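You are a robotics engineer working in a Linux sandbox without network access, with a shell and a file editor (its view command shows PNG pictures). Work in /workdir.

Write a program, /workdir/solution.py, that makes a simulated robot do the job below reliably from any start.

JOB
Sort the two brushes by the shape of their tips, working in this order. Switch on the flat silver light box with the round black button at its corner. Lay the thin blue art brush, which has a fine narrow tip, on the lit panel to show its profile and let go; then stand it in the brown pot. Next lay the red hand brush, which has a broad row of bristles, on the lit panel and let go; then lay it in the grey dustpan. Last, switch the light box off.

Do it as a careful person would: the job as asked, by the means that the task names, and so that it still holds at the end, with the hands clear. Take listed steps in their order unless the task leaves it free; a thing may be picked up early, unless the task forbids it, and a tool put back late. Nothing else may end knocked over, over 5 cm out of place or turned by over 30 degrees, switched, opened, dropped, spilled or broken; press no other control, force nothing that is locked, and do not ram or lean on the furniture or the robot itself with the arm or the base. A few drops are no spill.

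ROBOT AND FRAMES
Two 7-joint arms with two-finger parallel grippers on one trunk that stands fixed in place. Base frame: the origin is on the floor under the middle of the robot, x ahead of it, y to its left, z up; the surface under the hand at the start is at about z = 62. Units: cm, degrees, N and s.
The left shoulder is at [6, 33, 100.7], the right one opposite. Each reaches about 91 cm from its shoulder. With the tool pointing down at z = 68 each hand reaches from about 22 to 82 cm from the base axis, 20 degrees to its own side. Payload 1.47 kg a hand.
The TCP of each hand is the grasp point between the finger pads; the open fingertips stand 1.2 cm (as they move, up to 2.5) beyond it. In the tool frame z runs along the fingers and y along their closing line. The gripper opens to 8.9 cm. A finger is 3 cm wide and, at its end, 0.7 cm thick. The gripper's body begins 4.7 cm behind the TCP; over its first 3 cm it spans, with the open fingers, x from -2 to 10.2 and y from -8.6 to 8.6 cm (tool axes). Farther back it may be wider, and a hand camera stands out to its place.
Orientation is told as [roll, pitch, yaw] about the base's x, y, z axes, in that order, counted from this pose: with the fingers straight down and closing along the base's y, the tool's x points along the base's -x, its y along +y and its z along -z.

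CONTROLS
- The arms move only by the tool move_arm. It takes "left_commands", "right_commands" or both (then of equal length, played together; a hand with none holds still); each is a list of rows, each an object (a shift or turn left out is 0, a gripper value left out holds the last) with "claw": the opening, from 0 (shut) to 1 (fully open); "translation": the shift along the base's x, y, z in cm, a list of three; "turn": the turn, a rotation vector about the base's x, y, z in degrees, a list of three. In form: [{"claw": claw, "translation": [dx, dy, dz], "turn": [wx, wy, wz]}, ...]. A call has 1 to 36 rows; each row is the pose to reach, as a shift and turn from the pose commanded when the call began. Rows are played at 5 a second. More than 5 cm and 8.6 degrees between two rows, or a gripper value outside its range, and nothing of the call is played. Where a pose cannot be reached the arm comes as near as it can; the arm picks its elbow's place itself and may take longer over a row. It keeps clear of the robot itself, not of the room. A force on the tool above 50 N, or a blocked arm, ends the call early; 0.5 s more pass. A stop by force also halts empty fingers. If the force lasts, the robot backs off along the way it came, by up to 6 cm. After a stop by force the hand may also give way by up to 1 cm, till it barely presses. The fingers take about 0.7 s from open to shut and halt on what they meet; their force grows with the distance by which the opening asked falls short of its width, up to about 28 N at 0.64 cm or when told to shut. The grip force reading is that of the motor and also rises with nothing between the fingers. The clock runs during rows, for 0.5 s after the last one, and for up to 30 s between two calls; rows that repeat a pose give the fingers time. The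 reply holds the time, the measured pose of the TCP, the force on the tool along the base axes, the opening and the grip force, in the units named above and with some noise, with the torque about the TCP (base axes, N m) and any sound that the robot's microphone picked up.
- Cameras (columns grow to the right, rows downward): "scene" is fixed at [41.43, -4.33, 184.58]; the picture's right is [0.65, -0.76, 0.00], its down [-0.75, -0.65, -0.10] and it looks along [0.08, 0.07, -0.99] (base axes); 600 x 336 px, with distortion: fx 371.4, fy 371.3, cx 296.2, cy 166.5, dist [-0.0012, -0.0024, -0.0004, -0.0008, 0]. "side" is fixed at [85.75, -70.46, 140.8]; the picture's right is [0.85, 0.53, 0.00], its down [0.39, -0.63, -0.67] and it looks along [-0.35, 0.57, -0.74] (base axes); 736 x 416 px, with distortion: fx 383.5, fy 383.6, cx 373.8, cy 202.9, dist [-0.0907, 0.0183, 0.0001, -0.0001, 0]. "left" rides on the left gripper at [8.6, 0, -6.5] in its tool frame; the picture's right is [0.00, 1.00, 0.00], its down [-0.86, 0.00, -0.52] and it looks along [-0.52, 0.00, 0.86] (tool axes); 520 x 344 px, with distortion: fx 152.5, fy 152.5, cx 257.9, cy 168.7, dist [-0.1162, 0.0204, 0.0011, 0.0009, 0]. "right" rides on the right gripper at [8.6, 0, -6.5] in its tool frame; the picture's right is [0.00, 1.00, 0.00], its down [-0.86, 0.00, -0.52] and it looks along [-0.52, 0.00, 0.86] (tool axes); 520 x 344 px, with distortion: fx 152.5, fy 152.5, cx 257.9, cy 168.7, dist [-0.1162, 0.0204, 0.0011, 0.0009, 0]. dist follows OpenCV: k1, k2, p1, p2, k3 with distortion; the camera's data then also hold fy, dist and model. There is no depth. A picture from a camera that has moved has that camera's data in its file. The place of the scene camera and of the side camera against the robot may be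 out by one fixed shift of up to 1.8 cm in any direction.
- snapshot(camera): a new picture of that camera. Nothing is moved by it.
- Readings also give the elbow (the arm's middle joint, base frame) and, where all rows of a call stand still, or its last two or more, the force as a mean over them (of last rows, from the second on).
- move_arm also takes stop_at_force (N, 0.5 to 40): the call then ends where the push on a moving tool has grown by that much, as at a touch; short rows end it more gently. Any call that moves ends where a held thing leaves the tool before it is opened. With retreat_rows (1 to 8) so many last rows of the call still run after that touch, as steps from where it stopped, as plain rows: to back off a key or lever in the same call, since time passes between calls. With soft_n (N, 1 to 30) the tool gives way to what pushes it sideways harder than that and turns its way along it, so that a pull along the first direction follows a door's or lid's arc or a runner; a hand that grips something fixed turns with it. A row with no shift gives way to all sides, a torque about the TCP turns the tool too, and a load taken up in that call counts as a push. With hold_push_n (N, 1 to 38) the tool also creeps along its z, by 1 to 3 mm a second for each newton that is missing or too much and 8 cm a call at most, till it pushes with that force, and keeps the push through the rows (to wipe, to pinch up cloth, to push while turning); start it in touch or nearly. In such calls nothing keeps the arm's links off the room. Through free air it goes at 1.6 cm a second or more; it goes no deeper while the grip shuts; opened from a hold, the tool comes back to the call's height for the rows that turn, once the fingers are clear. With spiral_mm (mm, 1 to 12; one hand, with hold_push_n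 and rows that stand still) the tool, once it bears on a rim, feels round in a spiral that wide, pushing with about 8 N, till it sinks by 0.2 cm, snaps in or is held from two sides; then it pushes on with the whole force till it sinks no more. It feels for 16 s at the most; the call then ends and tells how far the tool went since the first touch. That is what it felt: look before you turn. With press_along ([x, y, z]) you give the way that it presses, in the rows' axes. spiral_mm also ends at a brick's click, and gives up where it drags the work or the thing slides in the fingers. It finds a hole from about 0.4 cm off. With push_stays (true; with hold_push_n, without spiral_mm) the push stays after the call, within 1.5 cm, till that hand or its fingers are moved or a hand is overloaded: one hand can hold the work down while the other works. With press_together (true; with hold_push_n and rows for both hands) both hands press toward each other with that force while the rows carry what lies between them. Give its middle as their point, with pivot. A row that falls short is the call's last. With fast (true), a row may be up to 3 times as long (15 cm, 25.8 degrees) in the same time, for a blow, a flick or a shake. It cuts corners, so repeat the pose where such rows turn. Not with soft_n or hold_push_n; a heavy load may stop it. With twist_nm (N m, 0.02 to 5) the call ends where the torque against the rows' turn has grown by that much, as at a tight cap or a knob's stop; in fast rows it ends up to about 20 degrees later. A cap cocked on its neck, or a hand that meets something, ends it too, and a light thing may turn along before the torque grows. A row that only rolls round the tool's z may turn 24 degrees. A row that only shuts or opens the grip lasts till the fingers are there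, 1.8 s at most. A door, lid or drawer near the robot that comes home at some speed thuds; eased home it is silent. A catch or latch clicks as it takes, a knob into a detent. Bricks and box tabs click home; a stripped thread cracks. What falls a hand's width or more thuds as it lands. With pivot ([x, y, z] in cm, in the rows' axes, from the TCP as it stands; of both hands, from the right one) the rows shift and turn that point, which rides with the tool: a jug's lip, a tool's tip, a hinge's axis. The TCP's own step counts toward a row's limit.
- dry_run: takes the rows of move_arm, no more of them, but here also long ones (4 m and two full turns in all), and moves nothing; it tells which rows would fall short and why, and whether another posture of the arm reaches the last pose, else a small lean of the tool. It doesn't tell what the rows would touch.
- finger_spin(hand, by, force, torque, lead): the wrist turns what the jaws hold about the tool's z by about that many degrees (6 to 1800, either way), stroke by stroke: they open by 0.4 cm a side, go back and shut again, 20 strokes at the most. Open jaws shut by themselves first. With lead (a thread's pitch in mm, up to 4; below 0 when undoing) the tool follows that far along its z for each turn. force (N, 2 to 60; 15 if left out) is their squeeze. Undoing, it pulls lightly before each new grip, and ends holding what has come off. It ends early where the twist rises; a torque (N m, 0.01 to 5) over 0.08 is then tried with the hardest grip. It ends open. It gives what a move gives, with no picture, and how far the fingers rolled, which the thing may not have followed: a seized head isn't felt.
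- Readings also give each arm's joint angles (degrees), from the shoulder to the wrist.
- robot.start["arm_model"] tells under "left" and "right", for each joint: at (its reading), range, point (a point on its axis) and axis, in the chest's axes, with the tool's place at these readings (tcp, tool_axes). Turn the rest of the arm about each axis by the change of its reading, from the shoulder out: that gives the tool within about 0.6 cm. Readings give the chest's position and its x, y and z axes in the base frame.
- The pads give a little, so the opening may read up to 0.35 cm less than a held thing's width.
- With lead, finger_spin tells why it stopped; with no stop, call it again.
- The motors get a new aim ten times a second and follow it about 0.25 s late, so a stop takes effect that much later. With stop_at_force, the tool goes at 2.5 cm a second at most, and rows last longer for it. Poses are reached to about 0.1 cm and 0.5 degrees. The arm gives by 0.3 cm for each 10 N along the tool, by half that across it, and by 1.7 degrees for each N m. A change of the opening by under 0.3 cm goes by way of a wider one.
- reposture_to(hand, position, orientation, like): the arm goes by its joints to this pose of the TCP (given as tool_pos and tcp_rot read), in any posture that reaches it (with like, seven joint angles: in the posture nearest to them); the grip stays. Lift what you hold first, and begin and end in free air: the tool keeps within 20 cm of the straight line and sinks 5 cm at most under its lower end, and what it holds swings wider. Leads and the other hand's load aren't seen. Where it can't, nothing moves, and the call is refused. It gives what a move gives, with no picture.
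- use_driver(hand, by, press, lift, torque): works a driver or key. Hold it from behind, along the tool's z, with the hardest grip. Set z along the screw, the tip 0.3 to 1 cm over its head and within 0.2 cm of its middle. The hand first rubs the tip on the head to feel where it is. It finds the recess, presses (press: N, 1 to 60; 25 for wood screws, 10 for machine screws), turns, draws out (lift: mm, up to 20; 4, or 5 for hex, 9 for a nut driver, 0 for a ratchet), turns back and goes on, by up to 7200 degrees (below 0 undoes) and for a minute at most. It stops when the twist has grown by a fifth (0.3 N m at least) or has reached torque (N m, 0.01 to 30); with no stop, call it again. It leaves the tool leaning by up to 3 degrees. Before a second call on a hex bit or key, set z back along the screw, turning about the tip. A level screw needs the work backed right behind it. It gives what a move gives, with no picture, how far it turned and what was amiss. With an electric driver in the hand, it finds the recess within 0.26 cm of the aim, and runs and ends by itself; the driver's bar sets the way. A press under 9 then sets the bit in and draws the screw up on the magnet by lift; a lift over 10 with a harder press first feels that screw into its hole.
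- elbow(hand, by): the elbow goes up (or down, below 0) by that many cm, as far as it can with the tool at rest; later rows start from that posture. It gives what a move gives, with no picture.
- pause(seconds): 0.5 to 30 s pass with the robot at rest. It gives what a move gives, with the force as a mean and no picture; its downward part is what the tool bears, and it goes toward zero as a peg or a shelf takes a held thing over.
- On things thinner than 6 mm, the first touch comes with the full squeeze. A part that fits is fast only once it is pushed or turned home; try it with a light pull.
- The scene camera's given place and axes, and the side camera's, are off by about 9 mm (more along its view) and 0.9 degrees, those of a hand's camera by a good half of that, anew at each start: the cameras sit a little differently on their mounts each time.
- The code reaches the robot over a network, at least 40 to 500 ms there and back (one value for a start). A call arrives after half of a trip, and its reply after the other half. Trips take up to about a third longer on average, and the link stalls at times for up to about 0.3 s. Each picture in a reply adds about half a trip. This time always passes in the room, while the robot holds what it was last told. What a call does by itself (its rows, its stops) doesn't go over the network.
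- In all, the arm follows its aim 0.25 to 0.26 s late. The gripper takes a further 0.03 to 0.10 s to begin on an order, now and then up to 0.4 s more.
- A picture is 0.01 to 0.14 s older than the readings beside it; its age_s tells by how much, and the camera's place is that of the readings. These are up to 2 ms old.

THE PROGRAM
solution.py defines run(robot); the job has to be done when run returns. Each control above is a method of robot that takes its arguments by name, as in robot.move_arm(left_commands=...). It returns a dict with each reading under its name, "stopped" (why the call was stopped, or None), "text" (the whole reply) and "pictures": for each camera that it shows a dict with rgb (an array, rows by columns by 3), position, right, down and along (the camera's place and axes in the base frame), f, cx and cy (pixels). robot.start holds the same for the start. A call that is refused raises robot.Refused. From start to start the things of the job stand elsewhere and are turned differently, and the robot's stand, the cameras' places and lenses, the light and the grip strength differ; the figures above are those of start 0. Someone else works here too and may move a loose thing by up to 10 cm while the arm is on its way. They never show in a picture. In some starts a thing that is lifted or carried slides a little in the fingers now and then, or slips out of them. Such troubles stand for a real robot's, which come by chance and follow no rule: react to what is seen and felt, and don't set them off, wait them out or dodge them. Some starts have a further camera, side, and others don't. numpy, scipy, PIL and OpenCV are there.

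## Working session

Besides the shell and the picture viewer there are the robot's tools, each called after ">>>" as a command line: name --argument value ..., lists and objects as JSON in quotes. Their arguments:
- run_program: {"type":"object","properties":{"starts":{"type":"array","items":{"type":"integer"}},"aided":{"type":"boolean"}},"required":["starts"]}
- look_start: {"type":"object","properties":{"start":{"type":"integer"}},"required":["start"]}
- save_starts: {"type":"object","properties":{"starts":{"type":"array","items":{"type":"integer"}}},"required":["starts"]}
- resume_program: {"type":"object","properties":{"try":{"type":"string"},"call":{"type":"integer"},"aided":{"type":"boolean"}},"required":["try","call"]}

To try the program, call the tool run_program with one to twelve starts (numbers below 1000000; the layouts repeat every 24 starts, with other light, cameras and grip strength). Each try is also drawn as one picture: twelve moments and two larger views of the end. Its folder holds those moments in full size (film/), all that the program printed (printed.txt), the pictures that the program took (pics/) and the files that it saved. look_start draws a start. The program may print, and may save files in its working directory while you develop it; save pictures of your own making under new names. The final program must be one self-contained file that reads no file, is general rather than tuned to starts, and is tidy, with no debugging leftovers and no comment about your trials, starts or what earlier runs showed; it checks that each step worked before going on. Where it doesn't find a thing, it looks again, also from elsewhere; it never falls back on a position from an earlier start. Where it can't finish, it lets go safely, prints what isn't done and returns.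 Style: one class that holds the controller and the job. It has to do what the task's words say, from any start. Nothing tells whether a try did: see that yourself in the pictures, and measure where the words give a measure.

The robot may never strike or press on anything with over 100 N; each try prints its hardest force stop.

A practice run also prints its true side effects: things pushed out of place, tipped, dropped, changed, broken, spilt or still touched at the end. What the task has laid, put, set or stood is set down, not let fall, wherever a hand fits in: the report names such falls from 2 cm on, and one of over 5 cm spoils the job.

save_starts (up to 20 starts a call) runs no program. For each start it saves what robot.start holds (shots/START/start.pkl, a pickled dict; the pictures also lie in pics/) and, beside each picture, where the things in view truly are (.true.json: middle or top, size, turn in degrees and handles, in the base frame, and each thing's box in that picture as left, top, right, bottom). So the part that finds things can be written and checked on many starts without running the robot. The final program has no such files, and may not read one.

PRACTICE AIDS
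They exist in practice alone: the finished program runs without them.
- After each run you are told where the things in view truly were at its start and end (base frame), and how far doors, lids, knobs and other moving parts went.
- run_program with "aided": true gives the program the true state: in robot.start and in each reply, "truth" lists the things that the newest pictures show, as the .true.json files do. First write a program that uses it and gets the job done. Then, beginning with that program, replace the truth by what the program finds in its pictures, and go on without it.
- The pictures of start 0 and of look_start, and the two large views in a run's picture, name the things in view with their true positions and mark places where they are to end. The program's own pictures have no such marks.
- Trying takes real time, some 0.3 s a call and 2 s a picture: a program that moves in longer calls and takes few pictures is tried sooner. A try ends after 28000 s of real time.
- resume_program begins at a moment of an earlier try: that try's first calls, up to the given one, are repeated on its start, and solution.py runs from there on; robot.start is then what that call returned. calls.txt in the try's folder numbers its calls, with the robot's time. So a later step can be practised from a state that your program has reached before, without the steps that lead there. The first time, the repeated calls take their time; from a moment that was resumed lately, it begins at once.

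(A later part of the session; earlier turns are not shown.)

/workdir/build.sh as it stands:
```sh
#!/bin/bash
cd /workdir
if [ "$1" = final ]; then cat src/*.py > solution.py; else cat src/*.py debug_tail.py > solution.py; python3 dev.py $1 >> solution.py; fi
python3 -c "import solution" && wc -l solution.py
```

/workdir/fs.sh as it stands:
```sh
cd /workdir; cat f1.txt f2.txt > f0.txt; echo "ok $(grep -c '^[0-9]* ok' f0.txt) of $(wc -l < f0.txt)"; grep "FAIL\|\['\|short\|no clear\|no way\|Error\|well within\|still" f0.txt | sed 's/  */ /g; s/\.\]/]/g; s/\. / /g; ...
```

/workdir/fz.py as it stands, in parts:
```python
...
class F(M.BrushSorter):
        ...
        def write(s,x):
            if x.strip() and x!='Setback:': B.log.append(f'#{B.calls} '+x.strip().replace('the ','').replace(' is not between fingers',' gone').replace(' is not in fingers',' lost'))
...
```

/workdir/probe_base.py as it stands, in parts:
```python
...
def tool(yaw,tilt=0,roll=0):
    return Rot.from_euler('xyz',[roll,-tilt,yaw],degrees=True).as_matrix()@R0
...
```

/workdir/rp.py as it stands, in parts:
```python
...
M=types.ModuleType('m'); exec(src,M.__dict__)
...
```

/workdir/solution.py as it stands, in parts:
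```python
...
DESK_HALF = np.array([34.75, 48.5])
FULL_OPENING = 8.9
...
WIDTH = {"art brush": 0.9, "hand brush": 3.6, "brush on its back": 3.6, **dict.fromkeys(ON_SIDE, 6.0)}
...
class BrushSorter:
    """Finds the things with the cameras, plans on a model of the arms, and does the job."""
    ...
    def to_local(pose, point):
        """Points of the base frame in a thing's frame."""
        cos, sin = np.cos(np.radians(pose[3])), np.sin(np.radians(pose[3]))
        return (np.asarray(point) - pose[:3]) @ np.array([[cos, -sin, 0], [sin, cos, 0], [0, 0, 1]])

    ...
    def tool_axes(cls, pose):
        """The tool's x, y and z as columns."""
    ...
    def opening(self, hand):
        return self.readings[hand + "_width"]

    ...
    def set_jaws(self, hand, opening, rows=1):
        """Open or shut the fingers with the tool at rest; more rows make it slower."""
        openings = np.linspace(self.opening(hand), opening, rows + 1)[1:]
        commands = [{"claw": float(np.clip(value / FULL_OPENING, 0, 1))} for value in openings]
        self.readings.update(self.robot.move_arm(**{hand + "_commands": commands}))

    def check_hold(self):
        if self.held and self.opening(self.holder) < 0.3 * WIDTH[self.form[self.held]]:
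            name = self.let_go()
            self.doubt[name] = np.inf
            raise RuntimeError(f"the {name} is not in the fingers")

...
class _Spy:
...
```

```bash
cd /workdir && cat dev.py; sed -n '58,120p' debug_tail.py; cat hooks.py | head -50
```

```text
import pickle,sys
A,H,L,P,D='art brush','hand brush','light box','pot','dustpan'
C={}
if sys.argv[1:]==['hooks']: exec(open('hooks.py').read())
out=[]
for s,c in C.items():
    st=pickle.load(open(f'shots/{s}/start.pkl','rb')); out.append((list(st['left_tool_pos'])+list(st['right_tool_pos']),c))
print('\nDEV =',out)
    print("DEV", cfg)
    plan, grasps, reach, skews = B.plan_grasp, B.grasps, B.reach, dict(SKEWS)
    def plan_grasp(name, target):
        want = cfg.get(("force", name, target)) if name not in B.handled or target != "light box" and not cfg.get(("once", name)) else None
        if not want: return plan(name, target)
        SKEWS[name] = want[1]
        def g(n):
            G, d = grasps(n); return G, d + 6 * (G[:, 4] != want[0])
        B.grasps = g
        try: r = plan(name, target)
        finally: B.grasps = grasps; SKEWS.update(skews)
        return (0, *r[1:])
    def reach2(hand, goal, opening=None):
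        f = _sys._getframe(1)
        key = ("drop", B.held, f.f_locals.get("target")) if f.f_code.co_name == "bring" else None
        if key in cfg:
            share, roll = cfg.pop(key); B.rest(HANDS[hand == "left"])
            corners = np.vstack([B.pose(hand), B.route(hand, goal)]); k = int(share * 4)
            B.glide(hand, np.vstack([corners[1:k + 1], corners[k] + (share * 4 - k) * (corners[k + 1] - corners[k])]))
            t = B.heading(B.pose(hand)[3]) * roll; n = int(abs(roll) // 8) + 1
            B.robot.move_arm(**{hand + "_commands": [{"turn": (t * (i + 1) / n).tolist()} for i in range(n)]})
            B.robot.move_arm(**{hand + "_commands": [{"claw": 0.9}] * 3})
            B.readings.update(B.robot.move_arm(**{hand + "_commands": [{"turn": (-t * (i + 1) / n).tolist(), "claw": 0} for i in range(n)] + [{"turn": (-t).tolist()}] * 5}))
            B.check_hold()
        reach(hand, goal, opening)
    B.plan_grasp, B.reach = plan_grasp, reach2
    if any(k[0] == "force" for k in cfg): B.lies_badly = lambda name: False
def run(robot):
    B = BrushSorter(_Spy(robot))
    for key, cfg in DEV:
        if np.abs(np.array(robot.start["left_tool_pos"] + robot.start["right_tool_pos"]) - key).max() < 0.5: _hooks(B, cfg)
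    try: B.run()
    except Exception: _tb.print_exc()
    _pickle.dump(dict(log=_LOG, start={k: v for k, v in robot.start.items() if k != "pictures"}), open("record.pkl", "wb"))
    print("\n".join(["."] * 3 + [" " * 2600]))
C={37:{('force',A,L):(-35,(-45,45)),('drop',H,L):(0.9,-35)},
   38:{('drop',H,L):(0.5,35)},
   40:{('drop',H,D):(0.3,-35)}}
```

```bash
cd /workdir && python3 - <<'E'
s=open('debug_tail.py').read()
s=s.replace('''def run(robot):
    B = BrushSorter(_Spy(robot))
''','''def _slips(B, name, target, count, low, high):
    rng = np.random.default_rng(); S = dict(left=count, rows=None)
    send, pick = B.send, B.pick
    def pick2(n, t):
        S["rows"] = None; pick(n, t)
        if (n, t) == (name, target) and S["left"]: S["rows"] = int(rng.integers(low, high))
    def send2(hand, poses, opening=None, **o):
        if S["rows"] is None or B.held != name or hand != B.holder: return send(hand, poses, opening, **o)
        k = S["rows"]
        if k >= len(poses) and not o:
            S["rows"] -= len(poses); return send(hand, poses, opening, **o)
        if o: S["rows"] = None; return send(hand, poses, opening, **o)
        S["rows"] = None; S["left"] -= 1
        P = np.vstack([poses, poses[-1:], poses[-1:]])[:k + 3]; tcp, tool = B.aim[hand]
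        turns = Rotation.from_matrix(B.tool_axes(P) @ tool.T).as_rotvec(degrees=True)
        rows = [{"translation": (p[:3] - tcp).tolist(), "turn": t.tolist()} for p, t in zip(P, turns)]
        for r in rows[k:]: r["claw"] = (WIDTH[B.form[name]] + 1.2) / FULL_OPENING
        B.readings.update(B.robot.move_arm(**{hand + "_commands": rows + rows[-1:] * 2}))
        B.aim[hand] = P[-1, :3], B.tool_axes(P[-1]); B.set_jaws(hand, 0)
        print("SLIP at", P[k], "edge", (DESK_HALF + B.to_local(B.things["desk"], P[k, :3])[:2])[0].round(1), "pot", B.things["pot"][:2], "w", B.opening(hand))
        B.check_hold(); raise RuntimeError("caught again")
    B.send, B.pick = send2, pick2
def run(robot):
    B = BrushSorter(_Spy(robot))
    for a in SLIPS: _slips(B, *a)
''')
open('debug_tail.py','w').write(s)
s=open('dev.py').read()
s+='''print("SLIPS =", [(A,P,3,14,56)] if sys.argv[1:]==['slips'] else [(H,D,2,2,30)] if sys.argv[1:]==['slips2'] else [])
'''
open('dev.py','w').write(s)
E
./build.sh slips; tail -2 solution.py
```

```text
1492 solution.py
DEV = []
SLIPS = [('art brush', 'pot', 3, 14, 56)]
```

>>> run_program --starts '[0,1,3,5,7,10,13,14]' --aided true

```text
start 0: the program ran to its end; ended at 241 s after 92 calls; force stops 0; side effects: none; picture: runs/032_start0/film.png
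truly, at the start (base frame, cm): light box power button middle [53.0, -6.5, 64.2], slid to -0.0 (shut 0.0, open 0.2); art brush middle [46.4, 25.3, 62.5], turned 81.0 degrees; light box top top [67.9, 10.0, 64.2], turned -90.0 degrees; brush water pot middle [38.5, 52.8, 66.2], turned -123.0 degrees; hand brush middle [41.0, 3.1, 65.9], turned -90.0 degrees; dustpan middle [58.5, -30.3, 65.2], turned -13.0 degrees; light box middle [67.0, 10.0, 63.1], turned -90.0 degrees; paper blending stump middle [61.0, 43.0, 62.7], turned -90.0 degrees
truly, at the end (base frame, cm): light box power button middle [53.0, -6.5, 64.2], slid to -0.0 (shut 0.0, open 0.2); art brush middle [39.2, 56.5, 71.8], turned 80.0 degrees; light box top top [67.9, 10.0, 64.2], turned -90.0 degrees; brush water pot middle [38.5, 52.8, 66.2], turned -123.0 degrees; hand brush middle [64.0, -27.7, 66.3], turned -124.0 degrees; dustpan middle [58.5, -30.3, 65.2], turned -13.0 degrees
truly, parts that move: light box power button slides from 0 (shut) to 2 (open) mm: -0 at the start, -0 to 1.4 on the way, -0 at the end; top plan chest drawer slides from 0 (shut) to 613 (open) mm: 0 at the start, 0 to 0 on the way, 0 at the end; second plan chest drawer slides from 0 (shut) to 613 (open) mm: 0 at the start, 0 to 0 on the way, 0 at the end; third plan chest drawer slides from 0 (shut) to 613 (open) mm: 0 at the start, 0 to 0 on the way, 0 at the end; desk lamp switch slides from 0 (shut) to 2 (open) mm: -0 at the start, -0 to -0 on the way, -0 at the end

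start 1: the program ran to its end; ended at 293 s after 109 calls; force stops 0; side effects: none; picture: runs/032_start1/film.png
truly, at the start (base frame, cm): light box power button middle [58.0, -6.5, 64.2], slid to -0.0 (shut 0.0, open 0.2); art brush middle [37.9, 30.8, 62.5], turned 91.0 degrees; light box top top [72.9, 10.0, 64.2], turned -90.0 degrees; brush water pot middle [52.1, 48.0, 66.2], turned -77.0 degrees; hand brush middle [46.0, 3.1, 65.9], turned -90.0 degrees; dustpan middle [66.6, -28.0, 65.2], turned 11.0 degrees; paper blending stump middle [66.0, 43.0, 62.7], turned -90.0 degrees; light box middle [72.0, 10.0, 63.1], turned -90.0 degrees
truly, at the end (base frame, cm): light box power button middle [58.0, -6.5, 64.2], slid to -0.0 (shut 0.0, open 0.2); art brush middle [52.8, 54.9, 72.5], turned 85.0 degrees; light box top top [72.9, 10.0, 64.2], turned -90.0 degrees; brush water pot middle [52.1, 48.0, 66.2], turned -77.0 degrees; hand brush middle [70.8, -23.7, 66.3], turned -100.0 degrees; dustpan middle [66.6, -28.0, 65.2], turned 11.0 degrees; cotton rag middle [38.5, -66.4, 80.3], its own corners [[26.5, -55.3, 80.3], [27.0, -76.9, 80.4], [48.9, -76.6, 80.3], [48.5, -55.1, 80.5]], 100% lying open
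truly, parts that move: light box power button slides from 0 (shut) to 2 (open) mm: -0 at the start, -0 to 1.3 on the way, -0 at the end; top plan chest drawer slides from 0 (shut) to 613 (open) mm: 0 at the start, 0 to 0 on the way, 0 at the end; second plan chest drawer slides from 0 (shut) to 613 (open) mm: 0 at the start, 0 to 0 on the way, 0 at the end; third plan chest drawer slides from 0 (shut) to 613 (open) mm: 0 at the start, 0 to 0 on the way, 0 at the end; desk lamp switch slides from 0 (shut) to 2 (open) mm: -0 at the start, -0 to -0 on the way, -0 at the end; fourth plan chest drawer slides from 0 (shut) to 613 (open) mm: 0 at the start, 0 to 0 on the way, 0 at the end

start 3: the program ran to its end; ended at 362 s after 138 calls; force stops 0; side effects: brush was dropped, not set down; picture: runs/032_start3/film.png
truly, at the start (base frame, cm): light box power button middle [58.0, -6.5, 64.2], slid to -0.0 (shut 0.0, open 0.2); art brush middle [40.5, 13.6, 62.5], turned -95.0 degrees; light box top top [72.9, 10.0, 64.2], turned -90.0 degrees; brush water pot middle [53.4, 47.0, 66.2], turned 163.0 degrees; hand brush middle [46.0, 3.1, 65.9], turned -90.0 degrees; dustpan middle [62.4, -27.8, 65.2], turned 0.0 degrees
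truly, at the end (base frame, cm): light box power button middle [58.0, -6.5, 64.2], slid to -0.0 (shut 0.0, open 0.2); art brush middle [55.0, 50.4, 71.8], turned 61.0 degrees; light box top top [72.9, 10.0, 64.2], turned -90.0 degrees; brush water pot middle [53.4, 47.0, 66.2], turned 163.0 degrees; hand brush middle [67.1, -24.0, 66.3], turned -110.0 degrees; dustpan middle [62.4, -27.8, 65.2], turned 0.0 degrees; cotton rag middle [38.5, -66.4, 80.3], its own corners [[26.5, -55.3, 80.3], [27.0, -76.9, 80.4], [48.9, -76.6, 80.3], [48.5, -55.1, 80.5]], 100% lying open
truly, parts that move: light box power button slides from 0 (shut) to 2 (open) mm: -0 at the start, -0 to 1.4 on the way, -0 at the end; top plan chest drawer slides from 0 (shut) to 613 (open) mm: 0 at the start, 0 to 0 on the way, 0 at the end; second plan chest drawer slides from 0 (shut) to 613 (open) mm: 0 at the start, 0 to 0 on the way, 0 at the end; third plan chest drawer slides from 0 (shut) to 613 (open) mm: 0 at the start, 0 to 0 on the way, 0 at the end; fourth plan chest drawer slides from 0 (shut) to 613 (open) mm: 0 at the start, 0 to 0 on the way, 0 at the end; desk lamp switch slides from 0 (shut) to 2 (open) mm: -0 at the start, -0 to -0 on the way, -0 at the end

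start 5: the program ran to its end; ended at 310 s after 121 calls; force stops 0; side effects: brush was dropped, not set down; picture: runs/032_start5/film.png
truly, at the start (base frame, cm): light box power button middle [58.0, -6.5, 64.2], slid to -0.0 (shut 0.0, open 0.2); art brush middle [39.4, 19.4, 62.5], turned -84.0 degrees; light box top top [72.9, 10.0, 64.2], turned -90.0 degrees; brush water pot middle [42.5, 41.5, 66.2], turned -96.0 degrees; hand brush middle [45.9, -12.1, 65.9], turned 112.0 degrees; dustpan middle [76.8, -31.7, 65.2], turned 174.0 degrees; light box middle [72.0, 10.0, 63.1], turned -90.0 degrees
truly, at the end (base frame, cm): light box power button middle [58.0, -6.5, 64.2], slid to -0.0 (shut 0.0, open 0.2); art brush middle [42.8, 45.3, 71.8], turned 90.0 degrees; light box top top [72.9, 10.0, 64.2], turned -90.0 degrees; brush water pot middle [42.5, 41.5, 66.2], turned -96.0 degrees; hand brush middle [70.1, -34.1, 66.3], turned 54.0 degrees; dustpan middle [76.8, -31.7, 65.2], turned 174.0 degrees; cotton rag middle [38.5, -66.4, 80.3], its own corners [[26.5, -55.3, 80.3], [27.0, -76.9, 80.4], [48.9, -76.6, 80.3], [48.5, -55.1, 80.5]], 100% lying open
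truly, parts that move: light box power button slides from 0 (shut) to 2 (open) mm: -0 at the start, -0 to 1.4 on the way, -0 at the end; top plan chest drawer slides from 0 (shut) to 613 (open) mm: 0 at the start, 0 to 0 on the way, 0 at the end; second plan chest drawer slides from 0 (shut) to 613 (open) mm: 0 at the start, 0 to 0 on the way, 0 at the end; third plan chest drawer slides from 0 (shut) to 613 (open) mm: 0 at the start, 0 to 0 on the way, 0 at the end; desk lamp switch slides from 0 (shut) to 2 (open) mm: -0 at the start, -0 to -0 on the way, -0 at the end; fourth plan chest drawer slides from 0 (shut) to 613 (open) mm: 0 at the start, 0 to 0 on the way, 0 at the end

start 7: the program ran to its end; ended at 366 s after 166 calls; force stops 0; side effects: brush on the floor; brush was dropped, not set down; picture: runs/032_start7/film.png
truly, at the start (base frame, cm): light box power button middle [58.0, -11.5, 64.2], slid to -0.0 (shut 0.0, open 0.2); art brush middle [44.1, 23.6, 62.5], turned 47.0 degrees; light box top top [72.9, 5.0, 64.2], turned -90.0 degrees; brush water pot middle [41.9, 38.5, 66.2], turned -84.0 degrees; hand brush middle [46.0, -1.9, 65.9], turned -90.0 degrees; dustpan middle [73.1, -35.6, 65.2], turned -2.0 degrees
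truly, at the end (base frame, cm): light box power button middle [58.0, -11.5, 64.2], slid to -0.0 (shut 0.0, open 0.2); art brush middle [23.1, 37.6, 0.4], turned -126.0 degrees; light box top top [72.9, 5.0, 64.2], turned -90.0 degrees; brush water pot middle [41.9, 38.5, 66.2], turned -84.0 degrees; hand brush middle [46.0, -1.9, 65.9], turned -90.0 degrees; dustpan middle [73.1, -35.6, 65.2], turned -2.0 degrees
truly, parts that move: light box power button slides from 0 (shut) to 2 (open) mm: -0 at the start, -0 to 1.3 on the way, -0 at the end; top plan chest drawer slides from 0 (shut) to 613 (open) mm: 0 at the start, 0 to 0 on the way, 0 at the end; second plan chest drawer slides from 0 (shut) to 613 (open) mm: 0 at the start, 0 to 0 on the way, 0 at the end; third plan chest drawer slides from 0 (shut) to 613 (open) mm: 0 at the start, 0 to 0 on the way, 0 at the end; desk lamp switch slides from 0 (shut) to 2 (open) mm: -0 at the start, -0 to -0 on the way, -0 at the end; fourth plan chest drawer slides from 0 (shut) to 613 (open) mm: 0 at the start, 0 to 0 on the way, 0 at the end

start 10: the program ran to its end; ended at 467 s after 183 calls; force stops 0; side effects: brush was dropped, not set down; picture: runs/032_start10/film.png
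truly, at the start (base frame, cm): art brush middle [40.6, 29.9, 62.5], turned -87.0 degrees; light box top top [72.9, 10.0, 64.2], turned -90.0 degrees; brush water pot middle [41.9, 52.7, 66.2], turned 157.0 degrees; hand brush middle [46.0, 3.1, 65.9], turned -90.0 degrees; dustpan middle [64.2, -27.0, 65.2], turned 0.0 degrees; paper blending stump middle [66.0, 43.0, 62.7], turned -90.0 degrees
truly, at the end (base frame, cm): light box power button middle [58.0, -6.5, 64.2], slid to -0.0 (shut 0.0, open 0.2); art brush middle [41.4, 56.4, 71.8], turned 102.0 degrees; light box top top [72.9, 10.0, 64.2], turned -90.0 degrees; brush water pot middle [41.9, 52.7, 66.2], turned 157.0 degrees; hand brush middle [69.0, -23.3, 66.3], turned -109.0 degrees; dustpan middle [64.2, -27.0, 65.2], turned 0.0 degrees
truly, parts that move: top plan chest drawer slides from 0 (shut) to 613 (open) mm: 0 at the start, 0 to 0 on the way, 0 at the end; second plan chest drawer slides from 0 (shut) to 613 (open) mm: 0 at the start, 0 to 0 on the way, 0 at the end; light box power button slides from 0 (shut) to 2 (open) mm: -0 at the start, -0 to 1.3 on the way, -0 at the end; third plan chest drawer slides from 0 (shut) to 613 (open) mm: 0 at the start, 0 to 0 on the way, 0 at the end; fourth plan chest drawer slides from 0 (shut) to 613 (open) mm: 0 at the start, 0 to 0 on the way, 0 at the end; desk lamp switch slides from 0 (shut) to 2 (open) mm: -0 at the start, -0 to -0 on the way, -0 at the end

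start 13: the program ran to its end; ended at 230 s after 90 calls; force stops 0; side effects: none; picture: runs/032_start13/film.png
truly, at the start (base frame, cm): light box power button middle [53.0, -11.5, 64.2], slid to -0.0 (shut 0.0, open 0.2); art brush middle [34.3, 25.5, 62.5], turned -89.0 degrees; light box top top [67.9, 5.0, 64.2], turned -90.0 degrees; brush water pot middle [47.0, 44.7, 66.2], turned 112.0 degrees; hand brush middle [45.5, -0.1, 65.9], turned -81.0 degrees; dustpan middle [53.7, -31.9, 65.2], turned 4.0 degrees; paper blending stump middle [61.0, 38.0, 62.7], turned -90.0 degrees; desk lamp middle [75.5, 35.0, 84.8], turned -65.0 degrees; light box middle [67.0, 5.0, 63.1], turned -90.0 degrees
truly, at the end (base frame, cm): light box power button middle [53.0, -11.5, 64.2], slid to -0.0 (shut 0.0, open 0.2); art brush middle [48.6, 50.1, 72.8], turned 75.0 degrees; light box top top [67.9, 5.0, 64.2], turned -90.0 degrees; brush water pot middle [47.0, 44.7, 66.2], turned 112.0 degrees; hand brush middle [58.9, -27.8, 66.3], turned -107.0 degrees; dustpan middle [53.7, -31.9, 65.2], turned 4.0 degrees
truly, parts that move: light box power button slides from 0 (shut) to 2 (open) mm: -0 at the start, -0 to 1.4 on the way, -0 at the end; top plan chest drawer slides from 0 (shut) to 613 (open) mm: 0 at the start, 0 to 0 on the way, 0 at the end; second plan chest drawer slides from 0 (shut) to 613 (open) mm: 0 at the start, 0 to 0 on the way, 0 at the end; desk lamp switch slides from 0 (shut) to 2 (open) mm: -0 at the start, -0 to -0 on the way, -0 at the end

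start 14: the program ran to its end; ended at 414 s after 155 calls; force stops 0; side effects: brush was dropped, not set down; picture: runs/032_start14/film.png
truly, at the start (base frame, cm): light box power button middle [53.0, -16.5, 64.2], slid to -0.0 (shut 0.0, open 0.2); art brush middle [37.8, 21.8, 62.5], turned -135.0 degrees; light box top top [67.9, 0.0, 64.2], turned -90.0 degrees; brush water pot middle [42.2, 38.3, 66.2], turned -36.0 degrees; hand brush middle [36.2, -18.7, 65.9], turned 80.0 degrees; dustpan middle [65.1, -37.2, 65.2], turned -6.0 degrees; light box middle [67.0, 0.0, 63.1], turned -90.0 degrees; paper blending stump middle [61.0, 33.0, 62.7], turned -90.0 degrees; desk lamp middle [75.5, 30.0, 84.8], turned -65.0 degrees; top plan chest drawer middle [60.5, -3.0, 53.2], slid to 0.0 (shut 0.0, open 61.3)
truly, at the end (base frame, cm): light box power button middle [53.0, -16.5, 64.2], slid to -0.0 (shut 0.0, open 0.2); art brush middle [42.3, 42.1, 71.8], turned 88.0 degrees; light box top top [67.9, 0.0, 64.2], turned -90.0 degrees; brush water pot middle [42.2, 38.3, 66.2], turned -36.0 degrees; hand brush middle [71.5, -40.5, 66.3], turned 114.0 degrees; dustpan middle [65.1, -37.2, 65.2], turned -6.0 degrees
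truly, parts that move: light box power button slides from 0 (shut) to 2 (open) mm: -0 at the start, -0 to 1.4 on the way, -0 at the end; top plan chest drawer slides from 0 (shut) to 613 (open) mm: 0 at the start, 0 to 0 on the way, 0 at the end; second plan chest drawer slides from 0 (shut) to 613 (open) mm: 0 at the start, 0 to 0 on the way, 0 at the end; third plan chest drawer slides from 0 (shut) to 613 (open) mm: 0 at the start, 0 to 0 on the way, 0 at the end; desk lamp switch slides from 0 (shut) to 2 (open) mm: -0 at the start, -0 to -0 on the way, -0 at the end
```

```bash
cd /workdir && cat > sl.sh <<'E'
for d in runs/$1_*; do echo "== ${d#runs/}"; awk '/^#/{n=$1} /^SLIP/{print n" "$0; want=1} /Setback|Not done|Trace/{if($0!~/not in the fingers/)print "  "n" "$0} want&&/brush: True/{print "   "n substr($0,1,130); want=0}' $d/printed.txt | uniq -f1; done
E
chmod +x sl.sh; ./sl.sh 032
```

```text
== 032_start0
== 032_start1
#44 SLIP at [49.6 35.7 87.7 78.1 51.9] edge 10.3 pot [52.2 48. ] w 0.0
   #46   art brush: True [45.6 34.6 62.  60. ]  d1.1 sc [(0.7, 1.0), 0] err [0.5 0.3] 2 tilt 54
#66 SLIP at [52.5 48.6 86.2 75.  56. ] edge 13.1 pot [52.4 48.5] w 0.0
   #68   art brush: True [ 53.5  50.6  62.  245.3] standing brush d1.1 sc [(0.74, 1.0), (0.8, 1.0)] err [ 0.7 -4.3] 160 tilt 137
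== 032_start10
#43 SLIP at [ 54.2  14.8  87.1 193.4   6.8] edge 15.6 pot [41.8 52.7] w 0.0
   #45   art brush: True [53.6 14.3 64.2 13.3]  d1.0 sc [(0.74, 1.0), 0] err [-1.6  0.4] 176 tilt 144
#79 SLIP at [43.  37.9 87.1 90.  56. ] edge 4.5 pot [41.8 52.7] w 0.01
   #81   art brush: True [42.7 37.4 62.  88.3]  d1.0 sc [(0.79, 1.0), 0] err [0.2 0.2] -2 tilt 72
#107 SLIP at [ 44.   34.8  85.  112.4  45.5] edge 5.5 pot [41.8 52.7] w 0.0
   #109   art brush: True [ 39.5  46.6  62.  114.9]  d1.3 sc [(0.65, 1.0), 0] err [ 0.1 -0.2] -2 tilt 54
== 032_start13
#50 SLIP at [47.2 44.2 86.2 75.  56. ] edge 13.4 pot [47.5 45.2] w 0.0
   #52   art brush: True [ 48.4  46.   62.  233.3] standing brush d1.0 sc [0, (0.88, 1.0)] err [-0.2 -4.1] 158 tilt 36
== 032_start14
#44 SLIP at [ 49.9  10.3  87.1 187.5   6. ] edge 17.0 pot [42.3 38.1] w 0.0
   #46   art brush: True [ 46.5  10.1  62.  187.8]  d1.2 sc [(0.7, 1.0), 0] err [-0.7  0.4] -0 tilt 11
#83 SLIP at [ 43.4  14.   88.6 164.4  -2.2] edge 10.4 pot [42.5 38. ] w 0.01
   #85   art brush: True [ 44.9  14.   62.  165.4]  d1.1 sc [(0.77, 1.0), 0] err [-0.4  0.6] -1 tilt 52
#96 SLIP at [  53.1    3.1   87.1 -235.2   19.7] edge 20.2 pot [42.6 38. ] w 0.02
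   #98   art brush: True [ 47.6   5.   62.  108.3]  d1.0 sc [(0.56, 1.0), 0] err [0.5 0.2] 1 tilt 162
== 032_start3
#50 SLIP at [ 48.2  19.1  87.1 177.5  12.4] edge 11.1 pot [53.4 46.9] w 0.0
   #52   art brush: True [ 47.1  19.2  62.  179.7]  d1.1 sc [(0.73, 1.0), 0] err [-0.1  0.2] 1 tilt 8
#79 SLIP at [ 55.9  18.5  88.6 165.2   6.7] edge 18.9 pot [53.4 46.9] w 0.02
   #81   art brush: True [ 57.   17.5  64.2 161.6]  d1.0 sc [(0.79, 1.0), 0] err [ 0.4 -0. ] 4 tilt 61
== 032_start5
#41 SLIP at [ 56.9  12.   87.1 224.3  -2.7] edge 19.5 pot [42.2 41.3] w 0.0
   #43   art brush: True [ 51.6  15.2  62.  246.3]  d1.1 sc [(0.6, 1.0), 0] err [-0.1 -0.1] 2 tilt 91
#52 SLIP at [ 48.1  17.1  88.6 203.1  -1.2] edge 10.7 pot [42.2 41.3] w 0.0
   #54   art brush: True [ 49.9  18.   62.  205.5]  d1.1 sc [(0.73, 1.0), 0] err [-0.  0.] 1 tilt 114
#64 SLIP at [ 46.1  22.1  87.1 160.1   7.8] edge 8.7 pot [42.2 41.3] w 0.0
   #66   art brush: True [ 40.6  23.   62.  160.8]  d1.2 sc [(0.68, 1.0), 0] err [ 0.4 -0. ] -1 tilt 90
== 032_start7
#45 SLIP at [40.2 36.7 86.6 44.8 48.6] edge 2.7 pot [42.4 38.8] w 0.01
   #53   art brush: True [58.7 -3.5 64.2 89. ]  d2.6 sc [(0.31, 1.0), 0, 0, 0, (0.44, 1.0), 0] err [ 35.6 -41.1] -145 tilt 108
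  #69 Setback: the art brush was not found
  #166 Not done: stand the art brush in the pot; lay the hand brush on the lit panel; lay the hand brush in the dustpan
```

```bash
cd /workdir && for d in runs/02[3-9]_* runs/03[01]_*; do echo "${d#runs/} $(awk '/plan_ending/{t=$2} /set_down/{printf "%s%.1f ", substr(t,3,1), $4}' $d/printed.txt)"; done | column -c 200
```

```text
bash: column: command not found
```

```bash
cd /workdir && grep -h "in hand: off" runs/032_*/printed.txt | head -30; cat mm.py; sed -n 1,60p rp.py
```

```text
   in hand: off [0.6 0.  0.3] tilt 78
   in hand: off [0.7 0.1 0.2] tilt 78
   in hand: off [-0.2  0.  -0.1] tilt 0
   in hand: off [0.3 0.1 0.2] tilt 91
   in hand: off [-0.1 -0.   0. ] tilt 0
   in hand: off [ 0.3 -0.   0.2] tilt 82
   in hand: off [ 0.3 -0.1  0.2] tilt 82
   in hand: off [0.1 0.  0.1] tilt 1
   in hand: off [0.4 0.1 0.2] tilt 78
   in hand: off [-0.2  0.  -0.1] tilt 1
   in hand: off [0.6 0.1 0.4] tilt 99
   in hand: off [0.6 0.1 0.3] tilt 99
   in hand: off [-0.1 -0.  -0.1] tilt 0
   in hand: off [ 0.2  0.1 -0.3] tilt 78
   in hand: off [ 0.2  0.1 -0.3] tilt 78
   in hand: off [ 0.1 -0.  -0.1] tilt 0
   in hand: off [-0.2 -0.1 -0. ] tilt 89
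   in hand: off [-0.3 -0.  -0.1] tilt 88
   in hand: off [-0.5 -0.  -0.3] tilt 0
   in hand: off [ 0.3 -0.1  0.1] tilt 64
# montage by run:call
import sys; from rp import *; from mont import mont
ims=[];labs=[]
for a in sys.argv[2:]:
    run,calls=a.split(':'); calls=[int(c) for c in calls.split(',')]
    for e in shots(run):
        if e['call'] in calls: ims.append(cv2.resize(cv2.imread(e['file']),(520,344))); labs.append(f"{run[4:]} #{e['call']} {e['camera']}")
cv2.imwrite('v/a.jpg',mont(ims,int(sys.argv[1]),labs),[1,88])
# replay harness: recorded snapshots with the state at that moment
import sys,glob,pickle,json,types,copy,os,numpy as np,cv2
src=''.join(open(f).read() for f in sorted(glob.glob('/workdir/src/*.py')))
if os.environ.get('SRC'): src=open(os.environ['SRC']).read()
M=types.ModuleType('m'); exec(src,M.__dict__)
np.set_printoptions(precision=1,suppress=True,linewidth=220)
NAMES={"art brush":"art brush","hand brush":"hand brush","pot":"brush water pot","dustpan":"dustpan","light box":"light box"}
class R:
    Refused=KeyError
    def __init__(s,st): s.start=st
def pic(f):
    j=json.load(open(f[:-4]+'.json')); j['rgb']=cv2.imread(f)[...,::-1].copy(); return j
def shots(run):
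    rec=pickle.load(open(f'/workdir/runs/{run}/record.pkl','rb'))
    fs=[f for f in sorted(glob.glob(f'/workdir/runs/{run}/pics/*.png')) if not os.path.basename(f).startswith('000_')]
    B0=M.BrushSorter(R(rec['start']))
    for k in ('scene','left','right'): B0.make_view(k,pic(f'/workdir/runs/{run}/pics/000_{k}.png'))
    for f,e in zip(fs,rec['log']):
        e['file']=f; e['run']=run
        def make(e=e,f=f):
            B=copy.copy(B0); B.rays=B0.rays; B.readings=dict(e['readings'])
            for k,v in copy.deepcopy(e['state']).items():
                if k=='solids': v={**v,**M.SOLIDS}
                k=='wood' or setattr(B,k,v)
            p=pic(f); return B,B.make_view(e['camera'],p),p
        e['make']=make
        yield e
def true_pose(e,name):
    T=e['truth'].get(NAMES[name])
    if not T or not T.get('centre'): return None
    return np.array([*T['centre'],T['yaw']+90*(name=='light box'),T.get('tilt',0)])
def runs(pats): return [os.path.basename(os.path.dirname(f)) for p in pats for f in sorted(glob.glob(f'/workdir/runs/{p}/record.pkl'))]
```

```bash
cd /workdir && for d in runs/02[3-9]_* runs/03[01]_*; do echo -n "${d#runs/???_start}: $(awk '/plan_ending/{t=$2} /set_down/{printf "%s%.1f ", substr(t,3,1), $4}' $d/printed.txt)| "; done; echo; grep -h "in hand: off" runs/032_*/printed.txt | tail -n +21 | tr '\n' ' '; grep -l "in hand: off" runs/*/printed.txt | wc -l;  grep  "in hand: off" runs/*/printed.txt | awk -F'tilt' '{t=$2+0; if((t>3&&t<74)||t>82) print}' | cut -c6-100 | head -40
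```

```text
66: l-0.0 p0.1 l-0.2 d0.2 | 68: l-0.0 l-0.0 p0.2 l0.1 d0.1 | 69: l-0.1 l-0.1 p-0.1 l0.7 d1.7 | 70: l-0.0 p0.1 l-0.2 d1.1 | 71: l-0.1 p0.5 l0.1 d-0.1 | 72: l-0.1 p0.4 l0.0 d0.1 | 73: l0.0 p0.1 l0.6 d0.1 | 74: | 74: l-0.0 p-0.1 l1.0 d0.6 | 75: l-0.1 p-0.2 l0.3 d1.0 | 76: l0.1 p0.0 l0.0 | 77: l-0.0 p0.3 l0.0 d0.1 | 78: l-0.0 p0.0 l-0.1 d0.1 | 79: l-0.1 p0.3 l0.1 d0.2 | 80: l-0.0 p-0.3 l0.8 d0.7 | 81: l-0.0 p-0.0 l0.1 d1.0 | 76: l-0.0 p-0.1 l0.8 d0.1 | 82: l-0.1 l-0.1 p-0.0 l0.0 d0.1 | 83: l-0.0 p0.3 l-0.1 l0.0 d0.1 | 84: l-0.1 p-0.1 l0.0 d0.1 | 85: l-0.0 p0.1 l1.0 d0.1 | 86: l0.0 p0.3 l-0.0 d0.1 | 87: l-0.1 p0.2 l0.1 d0.0 | 88: l-0.1 p0.1 l-0.0 d0.1 | 89: l-0.1 p0.6 l0.5 d0.1 | 90: l-0.0 p0.4 l-0.1 d0.1 | 100: l-0.0 p0.2 l-0.0 d0.2 | 101: l-0.0 p0.2 l-0.0 l0.0 d0.1 | 102: l-0.0 p-0.0 l0.7 d0.2 | 91: l-0.0 p0.1 l0.0 d0.2 | 92: l-0.0 p0.3 l-0.1 l0.0 d0.1 | 93: l-0.1 p0.1 l-0.0 d0.2 | 94: l-0.0 p0.2 l-0.0 d0.4 | 95: l-0.1 p0.1 l0.1 d0.0 | 96: l-0.1 p0.0 l0.1 d0.2 | 97: l-0.0 p0.6 l0.0 d-0.1 | 98: l-0.0 p0.1 l0.1 d1.6 | 99: l-0.0 p0.3 | 99: | 99: | 99: | 103: l-0.1 p-0.1 l-0.1 d0.1 | 104: l0.0 p0.6 l0.3 d0.4 | 105: l0.0 p0.3 l0.0 d1.3 | 106: l-0.1 p-0.2 l-0.1 d0.1 | 107: l-0.1 p0.4 l-0.0 d0.1 | 108: l-0.1 p0.5 l0.0 d0.3 | 109: l-0.1 p-0.1 l0.1 d0.1 | 110: l-0.0 p0.1 l0.1 d0.2 | 111: l-0.1 p-0.1 l0.0 d0.1 | 112: l-0.0 p0.3 l0.8 d0.0 | 113: l-0.1 p0.1 l0.1 d0.1 | 99: l-0.1 l-0.1 p0.2 l0.1 d0.1 | 114: l-0.0 p0.2 l-0.1 d0.0 | 115: l-0.0 p0.2 l0.0 d-0.0 | 116: l-0.0 p0.5 l-0.1 d0.8 | 117: l-0.1 p0.0 l0.0 d0.2 | 118: l-0.0 p0.2 l0.0 d0.1 | 119: l-0.0 p0.2 l0.5 d0.6 | 120: l-0.1 p0.3 l0.3 d0.9 | 121: l0.0 p0.1 l0.0 d0.1 | 122: l-0.0 p0.1 l-0.2 d0.1 | 123: l-0.1 l-0.1 p-0.3 l-0.0 d0.0 | 124: l-0.0 p0.5 l-0.1 d0.1 | 125: l0.0 p0.2 l0.0 d0.2 | 
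59
013_start13/printed.txt:   in hand: off [ 6.1 -0.1  1. ] tilt 67
013_start13/printed.txt:   in hand: off [ 6.1 -0.   0.9] tilt 67
013_start13/printed.txt:   in hand: off [ 6.  -0.   0.9] tilt 66
013_start13/printed.txt:   in hand: off [ 6.1 -0.   0.9] tilt 66
013_start13/printed.txt:   in hand: off [6.1 0.  0.9] tilt 66
013_start6/printed.txt:   in hand: off [-0.5 -0.1 -0.2] tilt 5
014_start13/printed.txt:   in hand: off [-0.  -0.1  0. ] tilt 19
014_start13/printed.txt:   in hand: off [-0.2  0.2 -0. ] tilt 6
014_start13/printed.txt:   in hand: off [ 0.   0.1 -0.1] tilt 4
014_start13/printed.txt:   in hand: off [-0.   0.1 -0.1] tilt 4
014_start4/printed.txt:   in hand: off [0.4 0.  0.5] tilt 15
014_start4/printed.txt:   in hand: off [0.4 0.  0.5] tilt 15
014_start4/printed.txt:   in hand: off [0.4 0.  0.5] tilt 15
014_start4/printed.txt:   in hand: off [0.4 0.  0.5] tilt 15
014_start4/printed.txt:   in hand: off [0.4 0.  0.5] tilt 15
014_start4/printed.txt:   in hand: off [0.4 0.  0.5] tilt 15
014_start4/printed.txt:   in hand: off [0.4 0.  0.5] tilt 15
014_start4/printed.txt:   in hand: off [0.4 0.  0.5] tilt 15
014_start4/printed.txt:   in hand: off [0.4 0.  0.5] tilt 15
014_start4/printed.txt:   in hand: off [0.4 0.  0.5] tilt 15
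014_start4/printed.txt:   in hand: off [0.4 0.  0.5] tilt 15
014_start4/printed.txt:   in hand: off [0.4 0.  0.5] tilt 15
014_start4/printed.txt:   in hand: off [0.4 0.  0.5] tilt 15
014_start4/printed.txt:   in hand: off [0.4 0.  0.5] tilt 15
014_start4/printed.txt:   in hand: off [0.4 0.  0.5] tilt 15
014_start4/printed.txt:   in hand: off [0.4 0.  0.5] tilt 15
014_start4/printed.txt:   in hand: off [0.4 0.  0.5] tilt 15
014_start4/printed.txt:   in hand: off [0.4 0.  0.5] tilt 15
014_start4/printed.txt:   in hand: off [0.4 0.  0.5] tilt 15
014_start4/printed.txt:   in hand: off [0.4 0.  0.5] tilt 15
014_start4/printed.txt:   in hand: off [0.4 0.  0.5] tilt 15
014_start4/printed.txt:   in hand: off [0.4 0.  0.5] tilt 15
014_start4/printed.txt:   in hand: off [0.4 0.  0.5] tilt 15
014_start4/printed.txt:   in hand: off [0.4 0.  0.5] tilt 15
014_start4/printed.txt:   in hand: off [0.4 0.  0.5] tilt 15
014_start4/printed.txt:   in hand: off [0.4 0.  0.5] tilt 15
014_start4/printed.txt:   in hand: off [0.4 0.  0.5] tilt 15
014_start4/printed.txt:   in hand: off [0.4 0.  0.5] tilt 15
014_start4/printed.txt:   in hand: off [0.4 0.  0.5] tilt 15
014_start4/printed.txt:   in hand: off [0.4 0.  0.5] tilt 15
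```

```bash
cd /workdir && pkill -f fz.py; ./fs.sh | head -3 | cut -c1-200; cp -r src bak/src_1545; cat src/*.py > bak/full_1545.py; cat > t26.py <<'E'
# exposure of carried loads to the desk's edge, per layout
import sys,io,contextlib,numpy as np
from fz import F,M
class G(F):
    def send(B,h,poses,opening=None,**o):
        if B.inhand and B.holder==h and not o:
            ins=(M.DESK_HALF-np.abs(B.to_local(B.T['desk'],poses[:,:3])[:,:2])).min(1)
            B.ex.setdefault(B.inhand,[]).append(np.column_stack([ins,poses[:,2]-62]))
        return super().send(h,poses,opening,**o)
tot=[]
for seed in range(int(sys.argv[1]),int(sys.argv[2])):
    B=G(seed,0); B.ex={}
    o=io.StringIO()
    with contextlib.redirect_stdout(o): B.run()
    r=[]
    for n in ('art brush','hand brush'):
        e=np.vstack(B.ex[n]); risk=(np.clip(0.5-e[:,0]*0.05*20/e[:,1],0,1)*np.clip(e[:,1]/20,0,1)).sum()
        r+=[len(e),risk,e[:,0].min(),e[:,1].mean()]
    tot.append(r); print(seed,np.round(r,1),sorted(B.bad) or '',o.getvalue().replace('The job is done.','').strip().replace('\n','; '),flush=True)
print('mean',np.mean(tot,0).round(2))
E
(OMP_NUM_THREADS=1 python3 t26.py 0 12 > e1.txt & OMP_NUM_THREADS=1 python3 t26.py 12 24 > e2.txt; wait); cat e1.txt e2.txt | cut -c1-200
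```

```text
ok 83 of 88
911 FAIL wall 10.0 calls 83 sw 36 el 6 re 0/0 MOVE art [ 49 23 62 301]; #26 A gone; MOVE pot [55 49 62 1]; DROP [ 50 9 62 285] A; #52 A lost; #70 no clear way for left hand; #70 no way to bring A to p
928 FAIL wall 7.7 calls 65 sw 38 el 2 re 1/0 MOVE art [ 62 -3 64 -97]; #35 A gone; MOVE pot [56 43 62 30]; #50 no way to bring A to pot x5; #65 Not done: stand A in pot; lay H on lit panel; lay H in d
0 [71.   3.9  3.  16.8 55.   0.   7.6 13. ]  
1 [69.   2.3 -0.8 13.7 53.   0.   8.4 13.2]  
2 [68.   2.6  2.5 15.  55.   0.   8.2 13.3]  
3 [83.   1.9  2.9 18.5 53.   0.   8.6 13.2]  
4 [77.   1.2  5.9 14.  53.   0.   7.9 13. ]  
5 [76.   3.6  2.2 17.7 70.   0.   7.2 13.5]  
6 [81.   5.4  5.5 17.  51.   0.  10.7 12.9]  
7 [101.   12.2  -1.6  17.2  55.    0.    8.1  13.2]  
8 [73.   0.   5.7 14.8 60.   0.1  4.8 13.4]  
9 [83.   5.2  0.  17.4 52.   0.   8.4 12.9]  
10 [78.   5.2  2.2 17.6 53.   0.   7.9 13.2]  
11 [70.   3.9  1.8 17.5 55.   0.   8.  13.2]  
mean [77.5  3.9  2.5 16.4 55.4  0.   8.  13.2]
12 [71.   5.5  2.1 17.1 57.   0.   7.3 13.2]  
13 [102.    2.6   0.9  19.3  53.    0.   12.9  12.8]  
14 [78.   2.9  3.8 17.8 62.   0.1  4.3 13.1]  
15 [71.   4.2 -1.1 14.4 57.   0.   8.7 13.2]  
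16 [93.   1.1  2.4 18.2 55.   0.3  3.7 12.8]  
17 [64.   3.8  2.9 14.6 54.   0.1  4.5 13. ] ['arms@51 -0.2 r travel<approach [38. 28. 82. 31. 56.] [ 45.  33. 110.  28.  -0.] balls (np.int64(19), np.int64(11), np.int64(0))', 'arms@52 -0.0 r travel<
18 [63.   5.7  2.2 14.8 53.   0.   7.3 13.3]  
19 [95.   4.5 -0.6 16.9 53.   0.   7.7 12.8]  
20 [113.    1.2   4.7  16.5  54.    0.   10.   12.7]  
21 [82.   4.1  4.5 18.2 55.   0.   9.5 13.1]  
22 [61.   2.1  2.2 14.3 74.   0.   8.4 13.4]  
23 [83.   6.5  4.7 18.2 55.   0.   7.6 13.2]  
mean [81.3  3.7  2.4 16.7 56.8  0.1  7.7 13. ]
```

```bash
cd /workdir && grep FAIL fz1.txt | cut -c1-420
```

```text
911 FAIL wall 10.0 calls 83 sw 36 el 6 re 0/0 MOVE art [ 49 23 62 301]; #26 A gone; MOVE pot [55 49 62 1]; DROP [ 50 9 62 285] A; #52 A lost; #70 no clear way for left hand; #70 no way to bring A to pot x4; #70 no clear way for left hand x3; #83 Not done: stand A in pot; lay H on lit panel; lay H in
928 FAIL wall 7.7 calls 65 sw 38 el 2 re 1/0 MOVE art [ 62 -3 64 -97]; #35 A gone; MOVE pot [56 43 62 30]; #50 no way to bring A to pot x5; #65 Not done: stand A in pot; lay H on lit panel; lay H in dustpan 59s
1032 FAIL wall 17.0 calls 84 sw 42 el 2 re 8/0 DROP [ 65 11 64 -29] A; #38 A lost; MOVE art [73 12 64 -0]; #46 A gone; MOVE art [71 22 64 -8]; #55 A gone; #68 no clear way for left hand; #68 no way to bring A to pot x2; #69 no clear way for left hand; #70 no clear way for left hand; #71 no clear way
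1058 FAIL wall 4.5 calls 111 sw 22 el 8 re 0/0 ['hit lamp l 13 ball10 [63 19 95 6] q[ 11 57 17 73 10 45 -80] creep<creep<grip<pick<bring@75', 'hit lamp l 13 ball10 [63 19 95 6] q[ 11 57 17 73 10 46 -80] shift<grip<pick<bring@74'] MOVE art [ 68 -13 64 118]; #41 A gone; DROP [66 -7 64 31] A; #55 A los
1059 FAIL wall 14.8 calls 48 sw 23 el 1 re 2/0 MOVE art [ 45 8 62 234]; #25 A gone; #36 no clear way for left hand x11; #48 Not done: lay A on lit panel; stand A in pot; lay H on lit panel; lay H in dustpan 14s
```

```bash
cd /workdir && cat t16.py; grep -h "^1032\|^1058" fz1.txt | cut -c250-900; (OMP_NUM_THREADS=1 python3 t16.py 1059 2 > e1.txt & OMP_NUM_THREADS=1 python3 t16.py 1032 2 > e2.txt; wait); head -30 e1.txt | cut -c1-220; head -30 e2.txt | cut -c1-220
```

```text
import fz,sys,numpy as np,traceback
from fz import *
seed,level=map(int,sys.argv[1:3])
route=F.route; seen=[]
def r(B,h,goal):
    try: return route(B,h,goal)
    except RuntimeError:
        if len(seen)<2:
            seen.append(1); cs=np.array([B.pose(h),B.wound(h,goal)]); path=B.along(cs,np.linspace(0,1,12),4)
            q,m=B.follow(h,B.joints(h),path[None]); balls=B.arm_balls(h,q[0],B.carried_balls(h)); tot=B.awkwardness(h,q[0],0.3*m[0],B.carried_balls(h))
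            print('#',B.calls,h,B.held,[f.name for f in traceback.extract_stack()[-5:-1]],cs.round(),'\n',q[0].round(),'\ntot',tot.round().astype(int),B.arms[h]['range'].T,'like',B.posture(h,cs)[0].round(),file=sys.stderr)
            for n in B.things:
                k=B.crowding(balls,[m for m in B.things if m!=n])
                if k.max()>1: print(n,k.round().astype(int),file=sys.stderr)
        raise
F.route=r; one(seed,level)
d; #70 no clear way for left hand; #71 no clear way
4 118]; #41 A gone; DROP [66 -7 64 31] A; #55 A los
1059 FAIL wall 14.8  calls 48 sw 23 el 1 re 2/0  MOVE art [ 45.   8.  62. 234.]; #25 art brush gone; #36 no clear way for left hand x11; #48 Not done: lay art brush on lit panel; stand art brush in pot; lay hand brush on
1032 FAIL wall 17.0  calls 84 sw 42 el 2 re 8/0  DROP [ 65.  11.  64. -29.] art brush; #38 art brush lost; MOVE art [73. 12. 64. -0.]; #46 art brush gone; MOVE art [71. 22. 64. -8.]; #55 art brush gone; #68 no clear way # 36 left art brush ['lay', 'bring', 'reach', 'travel'] [[ 41.   3.  68. 235. -48.]
 [ 67.   7.  75. 226. -48.]] 
 [[ 62.  46.  -5. 108. -48.  60. 151.]
 [ 61.  46.  -6. 107. -49.  59. 149.]
 [ 59.  46.  -7. 106. -50.  58. 146.]
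 [ 57.  46.  -7. 104. -51.  57. 144.]
 [ 56.  47.  -8. 103. -52.  56. 141.]
 [ 54.  47.  -9. 101. -53.  55. 138.]
 [ 52.  48. -10.  98. -53.  54. 136.]
 [ 51.  49. -10.  96. -53.  54. 133.]
 [ 49.  50. -11.  93. -54.  53. 130.]
 [ 47.  51. -11.  89. -54.  52. 127.]
 [ 45.  53. -11.  86. -54.  52. 124.]
 [ 43.  55. -11.  82. -53.  51. 120.]] 
tot [ 6 48 31 31  5  1  0  0  0  0  0  0] [[-175. -116. -175.   -3. -175.  -95. -175.]
 [ 175.  118.  175.  181.  175.  178.  175.]] like [[ 58.  46.   0. 108. -51.  62. 153.]
 [ 35.  54.   0.  81. -62.  56. 123.]]
hand brush [ 6 47 31 31  5  0  0  0  0  0  0  0]
# 36 left art brush ['lay', 'bring', 'reach', 'travel'] [[ 41.   3.  68. 235. -48.]
 [ 65.   9.  75. 241. -48.]] 
 [[ 62.  46.  -5. 108. -48.  60. 151.]
 [ 61.  46.  -5. 107. -48.  60. 149.]
 [ 59.  46.  -6. 105. -48.  59. 147.]
 [ 57.  47.  -7. 103. -48.  59. 145.]
 [ 56.  47.  -8. 101. -48.  59. 142.]
 [ 54.  48.  -8.  99. -48.  60. 140.]
 [ 52.  49.  -9.  96. -47.  60. 138.]
 [ 51.  50.  -9.  93. -47.  60. 135.]
 [ 49.  51. -10.  90. -46.  61. 133.]
 [ 47.  53. -10.  86. -46.  61. 130.]
 [ 46.  55. -10.  82. -45.  62. 128.]
 [ 44.  57. -11.  77. -44.  63. 125.]] 
tot [ 6 37 31 31 13  1  0  0  0  0  0  0] [[-175. -116. -175.   -3. -175.  -95. -175.]
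 [ 175.  118.  175.  181.  175.  178.  175.]] like [[ 58.  46.   0. 108. -51.  62. 153.]
 [ 37.  56.   0.  77. -53.  67. 128.]]
hand brush [ 6 36 31 31 13  0  0  0  0  0  0  0]
# 68 left art brush ['lay', 'bring', 'reach', 'travel'] [[ 63.  23.  71. 172. -48.]
 [ 60.  21.  75. 106. -48.]] 
 [[  11.   50.   -0.  128.    3.  -46.   -0.]
 [   7.   49.    1.  129.   -7.  -46.   -1.]
 [   2.   49.    2.  129.  -16.  -45.   -1.]
 [  -3.   48.    3.  128.  -27.  -44.   -0.]
 [  -8.   48.    5.  126.  -38.  -42.    1.]
 [ -13.   49.    7.  124.  -50.  -39.    3.]
 [ -19.   50.   11.  120.  -64.  -35.    8.]
 [ -24.   52.   14.  113.  -81.  -33.   18.]
 [ -25.   54.   15.  105.  -99.  -34.   32.]
 [ -21.   56.   11.   97. -109.  -40.   40.]
 [ -18.   58.    8.   90. -115.  -46.   45.]
 [ -15.   61.    5.   83. -120.  -52.   48.]] 
tot [  0   1   1   1   1   2   2   5  23 119 273 273] [[-175. -116. -175.   -3. -175.  -95. -175.]
 [ 175.  118.  175.  181.  175.  178.  175.]] like [[  11.   50.    0.  128.    3.  -46.   -0.]
 [  -1.   36.    0.  114.   76.   48. -139.]]
lamp [  0   0   0   0   0   0   0   2  18 116 271 271]
# 69 left art brush ['lay', 'bring', 'reach', 'travel'] [[ 63.  23.  71. 172. -48.]
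 [ 58.  21.  75.  91. -48.]] 
 [[  11.   50.   -0.  128.    3.  -46.   -0.]
 [   6.   49.    1.  129.   -9.  -46.   -1.]
 [   0.   49.    2.  129.  -21.  -45.   -1.]
 [  -6.   48.    4.  127.  -34.  -43.    0.]
 [ -12.   49.    6.  125.  -48.  -40.    3.]
 [ -19.   50.   10.  120.  -65.  -36.    8.]
 [ -24.   53.   14.  112.  -86.  -34.   20.]
 [ -24.   55.   13.  102. -104.  -37.   34.]
 [ -20.   57.    9.   94. -113.  -45.   41.]
 [ -16.   60.    6.   86. -120.  -52.   45.]
 [ -13.   64.    3.   77. -125.  -59.   48.]
 [ -11.   68.    2.   68. -129.  -66.   49.]] 
tot [  0   1   1   1   2   3   6  28 137 264 273 273] [[-175. -116. -175.   -3. -175.  -95. -175.]
 [ 175.  118.  175.  181.  175.  178.  175.]] like [[  11.   50.    0.  128.    3.  -46.   -0.]
 [  -3.   38.    0.  109.   62.   57. -140.]]
lamp [  0   0   0   0   0   0   2  22 133 261 271 271]
```

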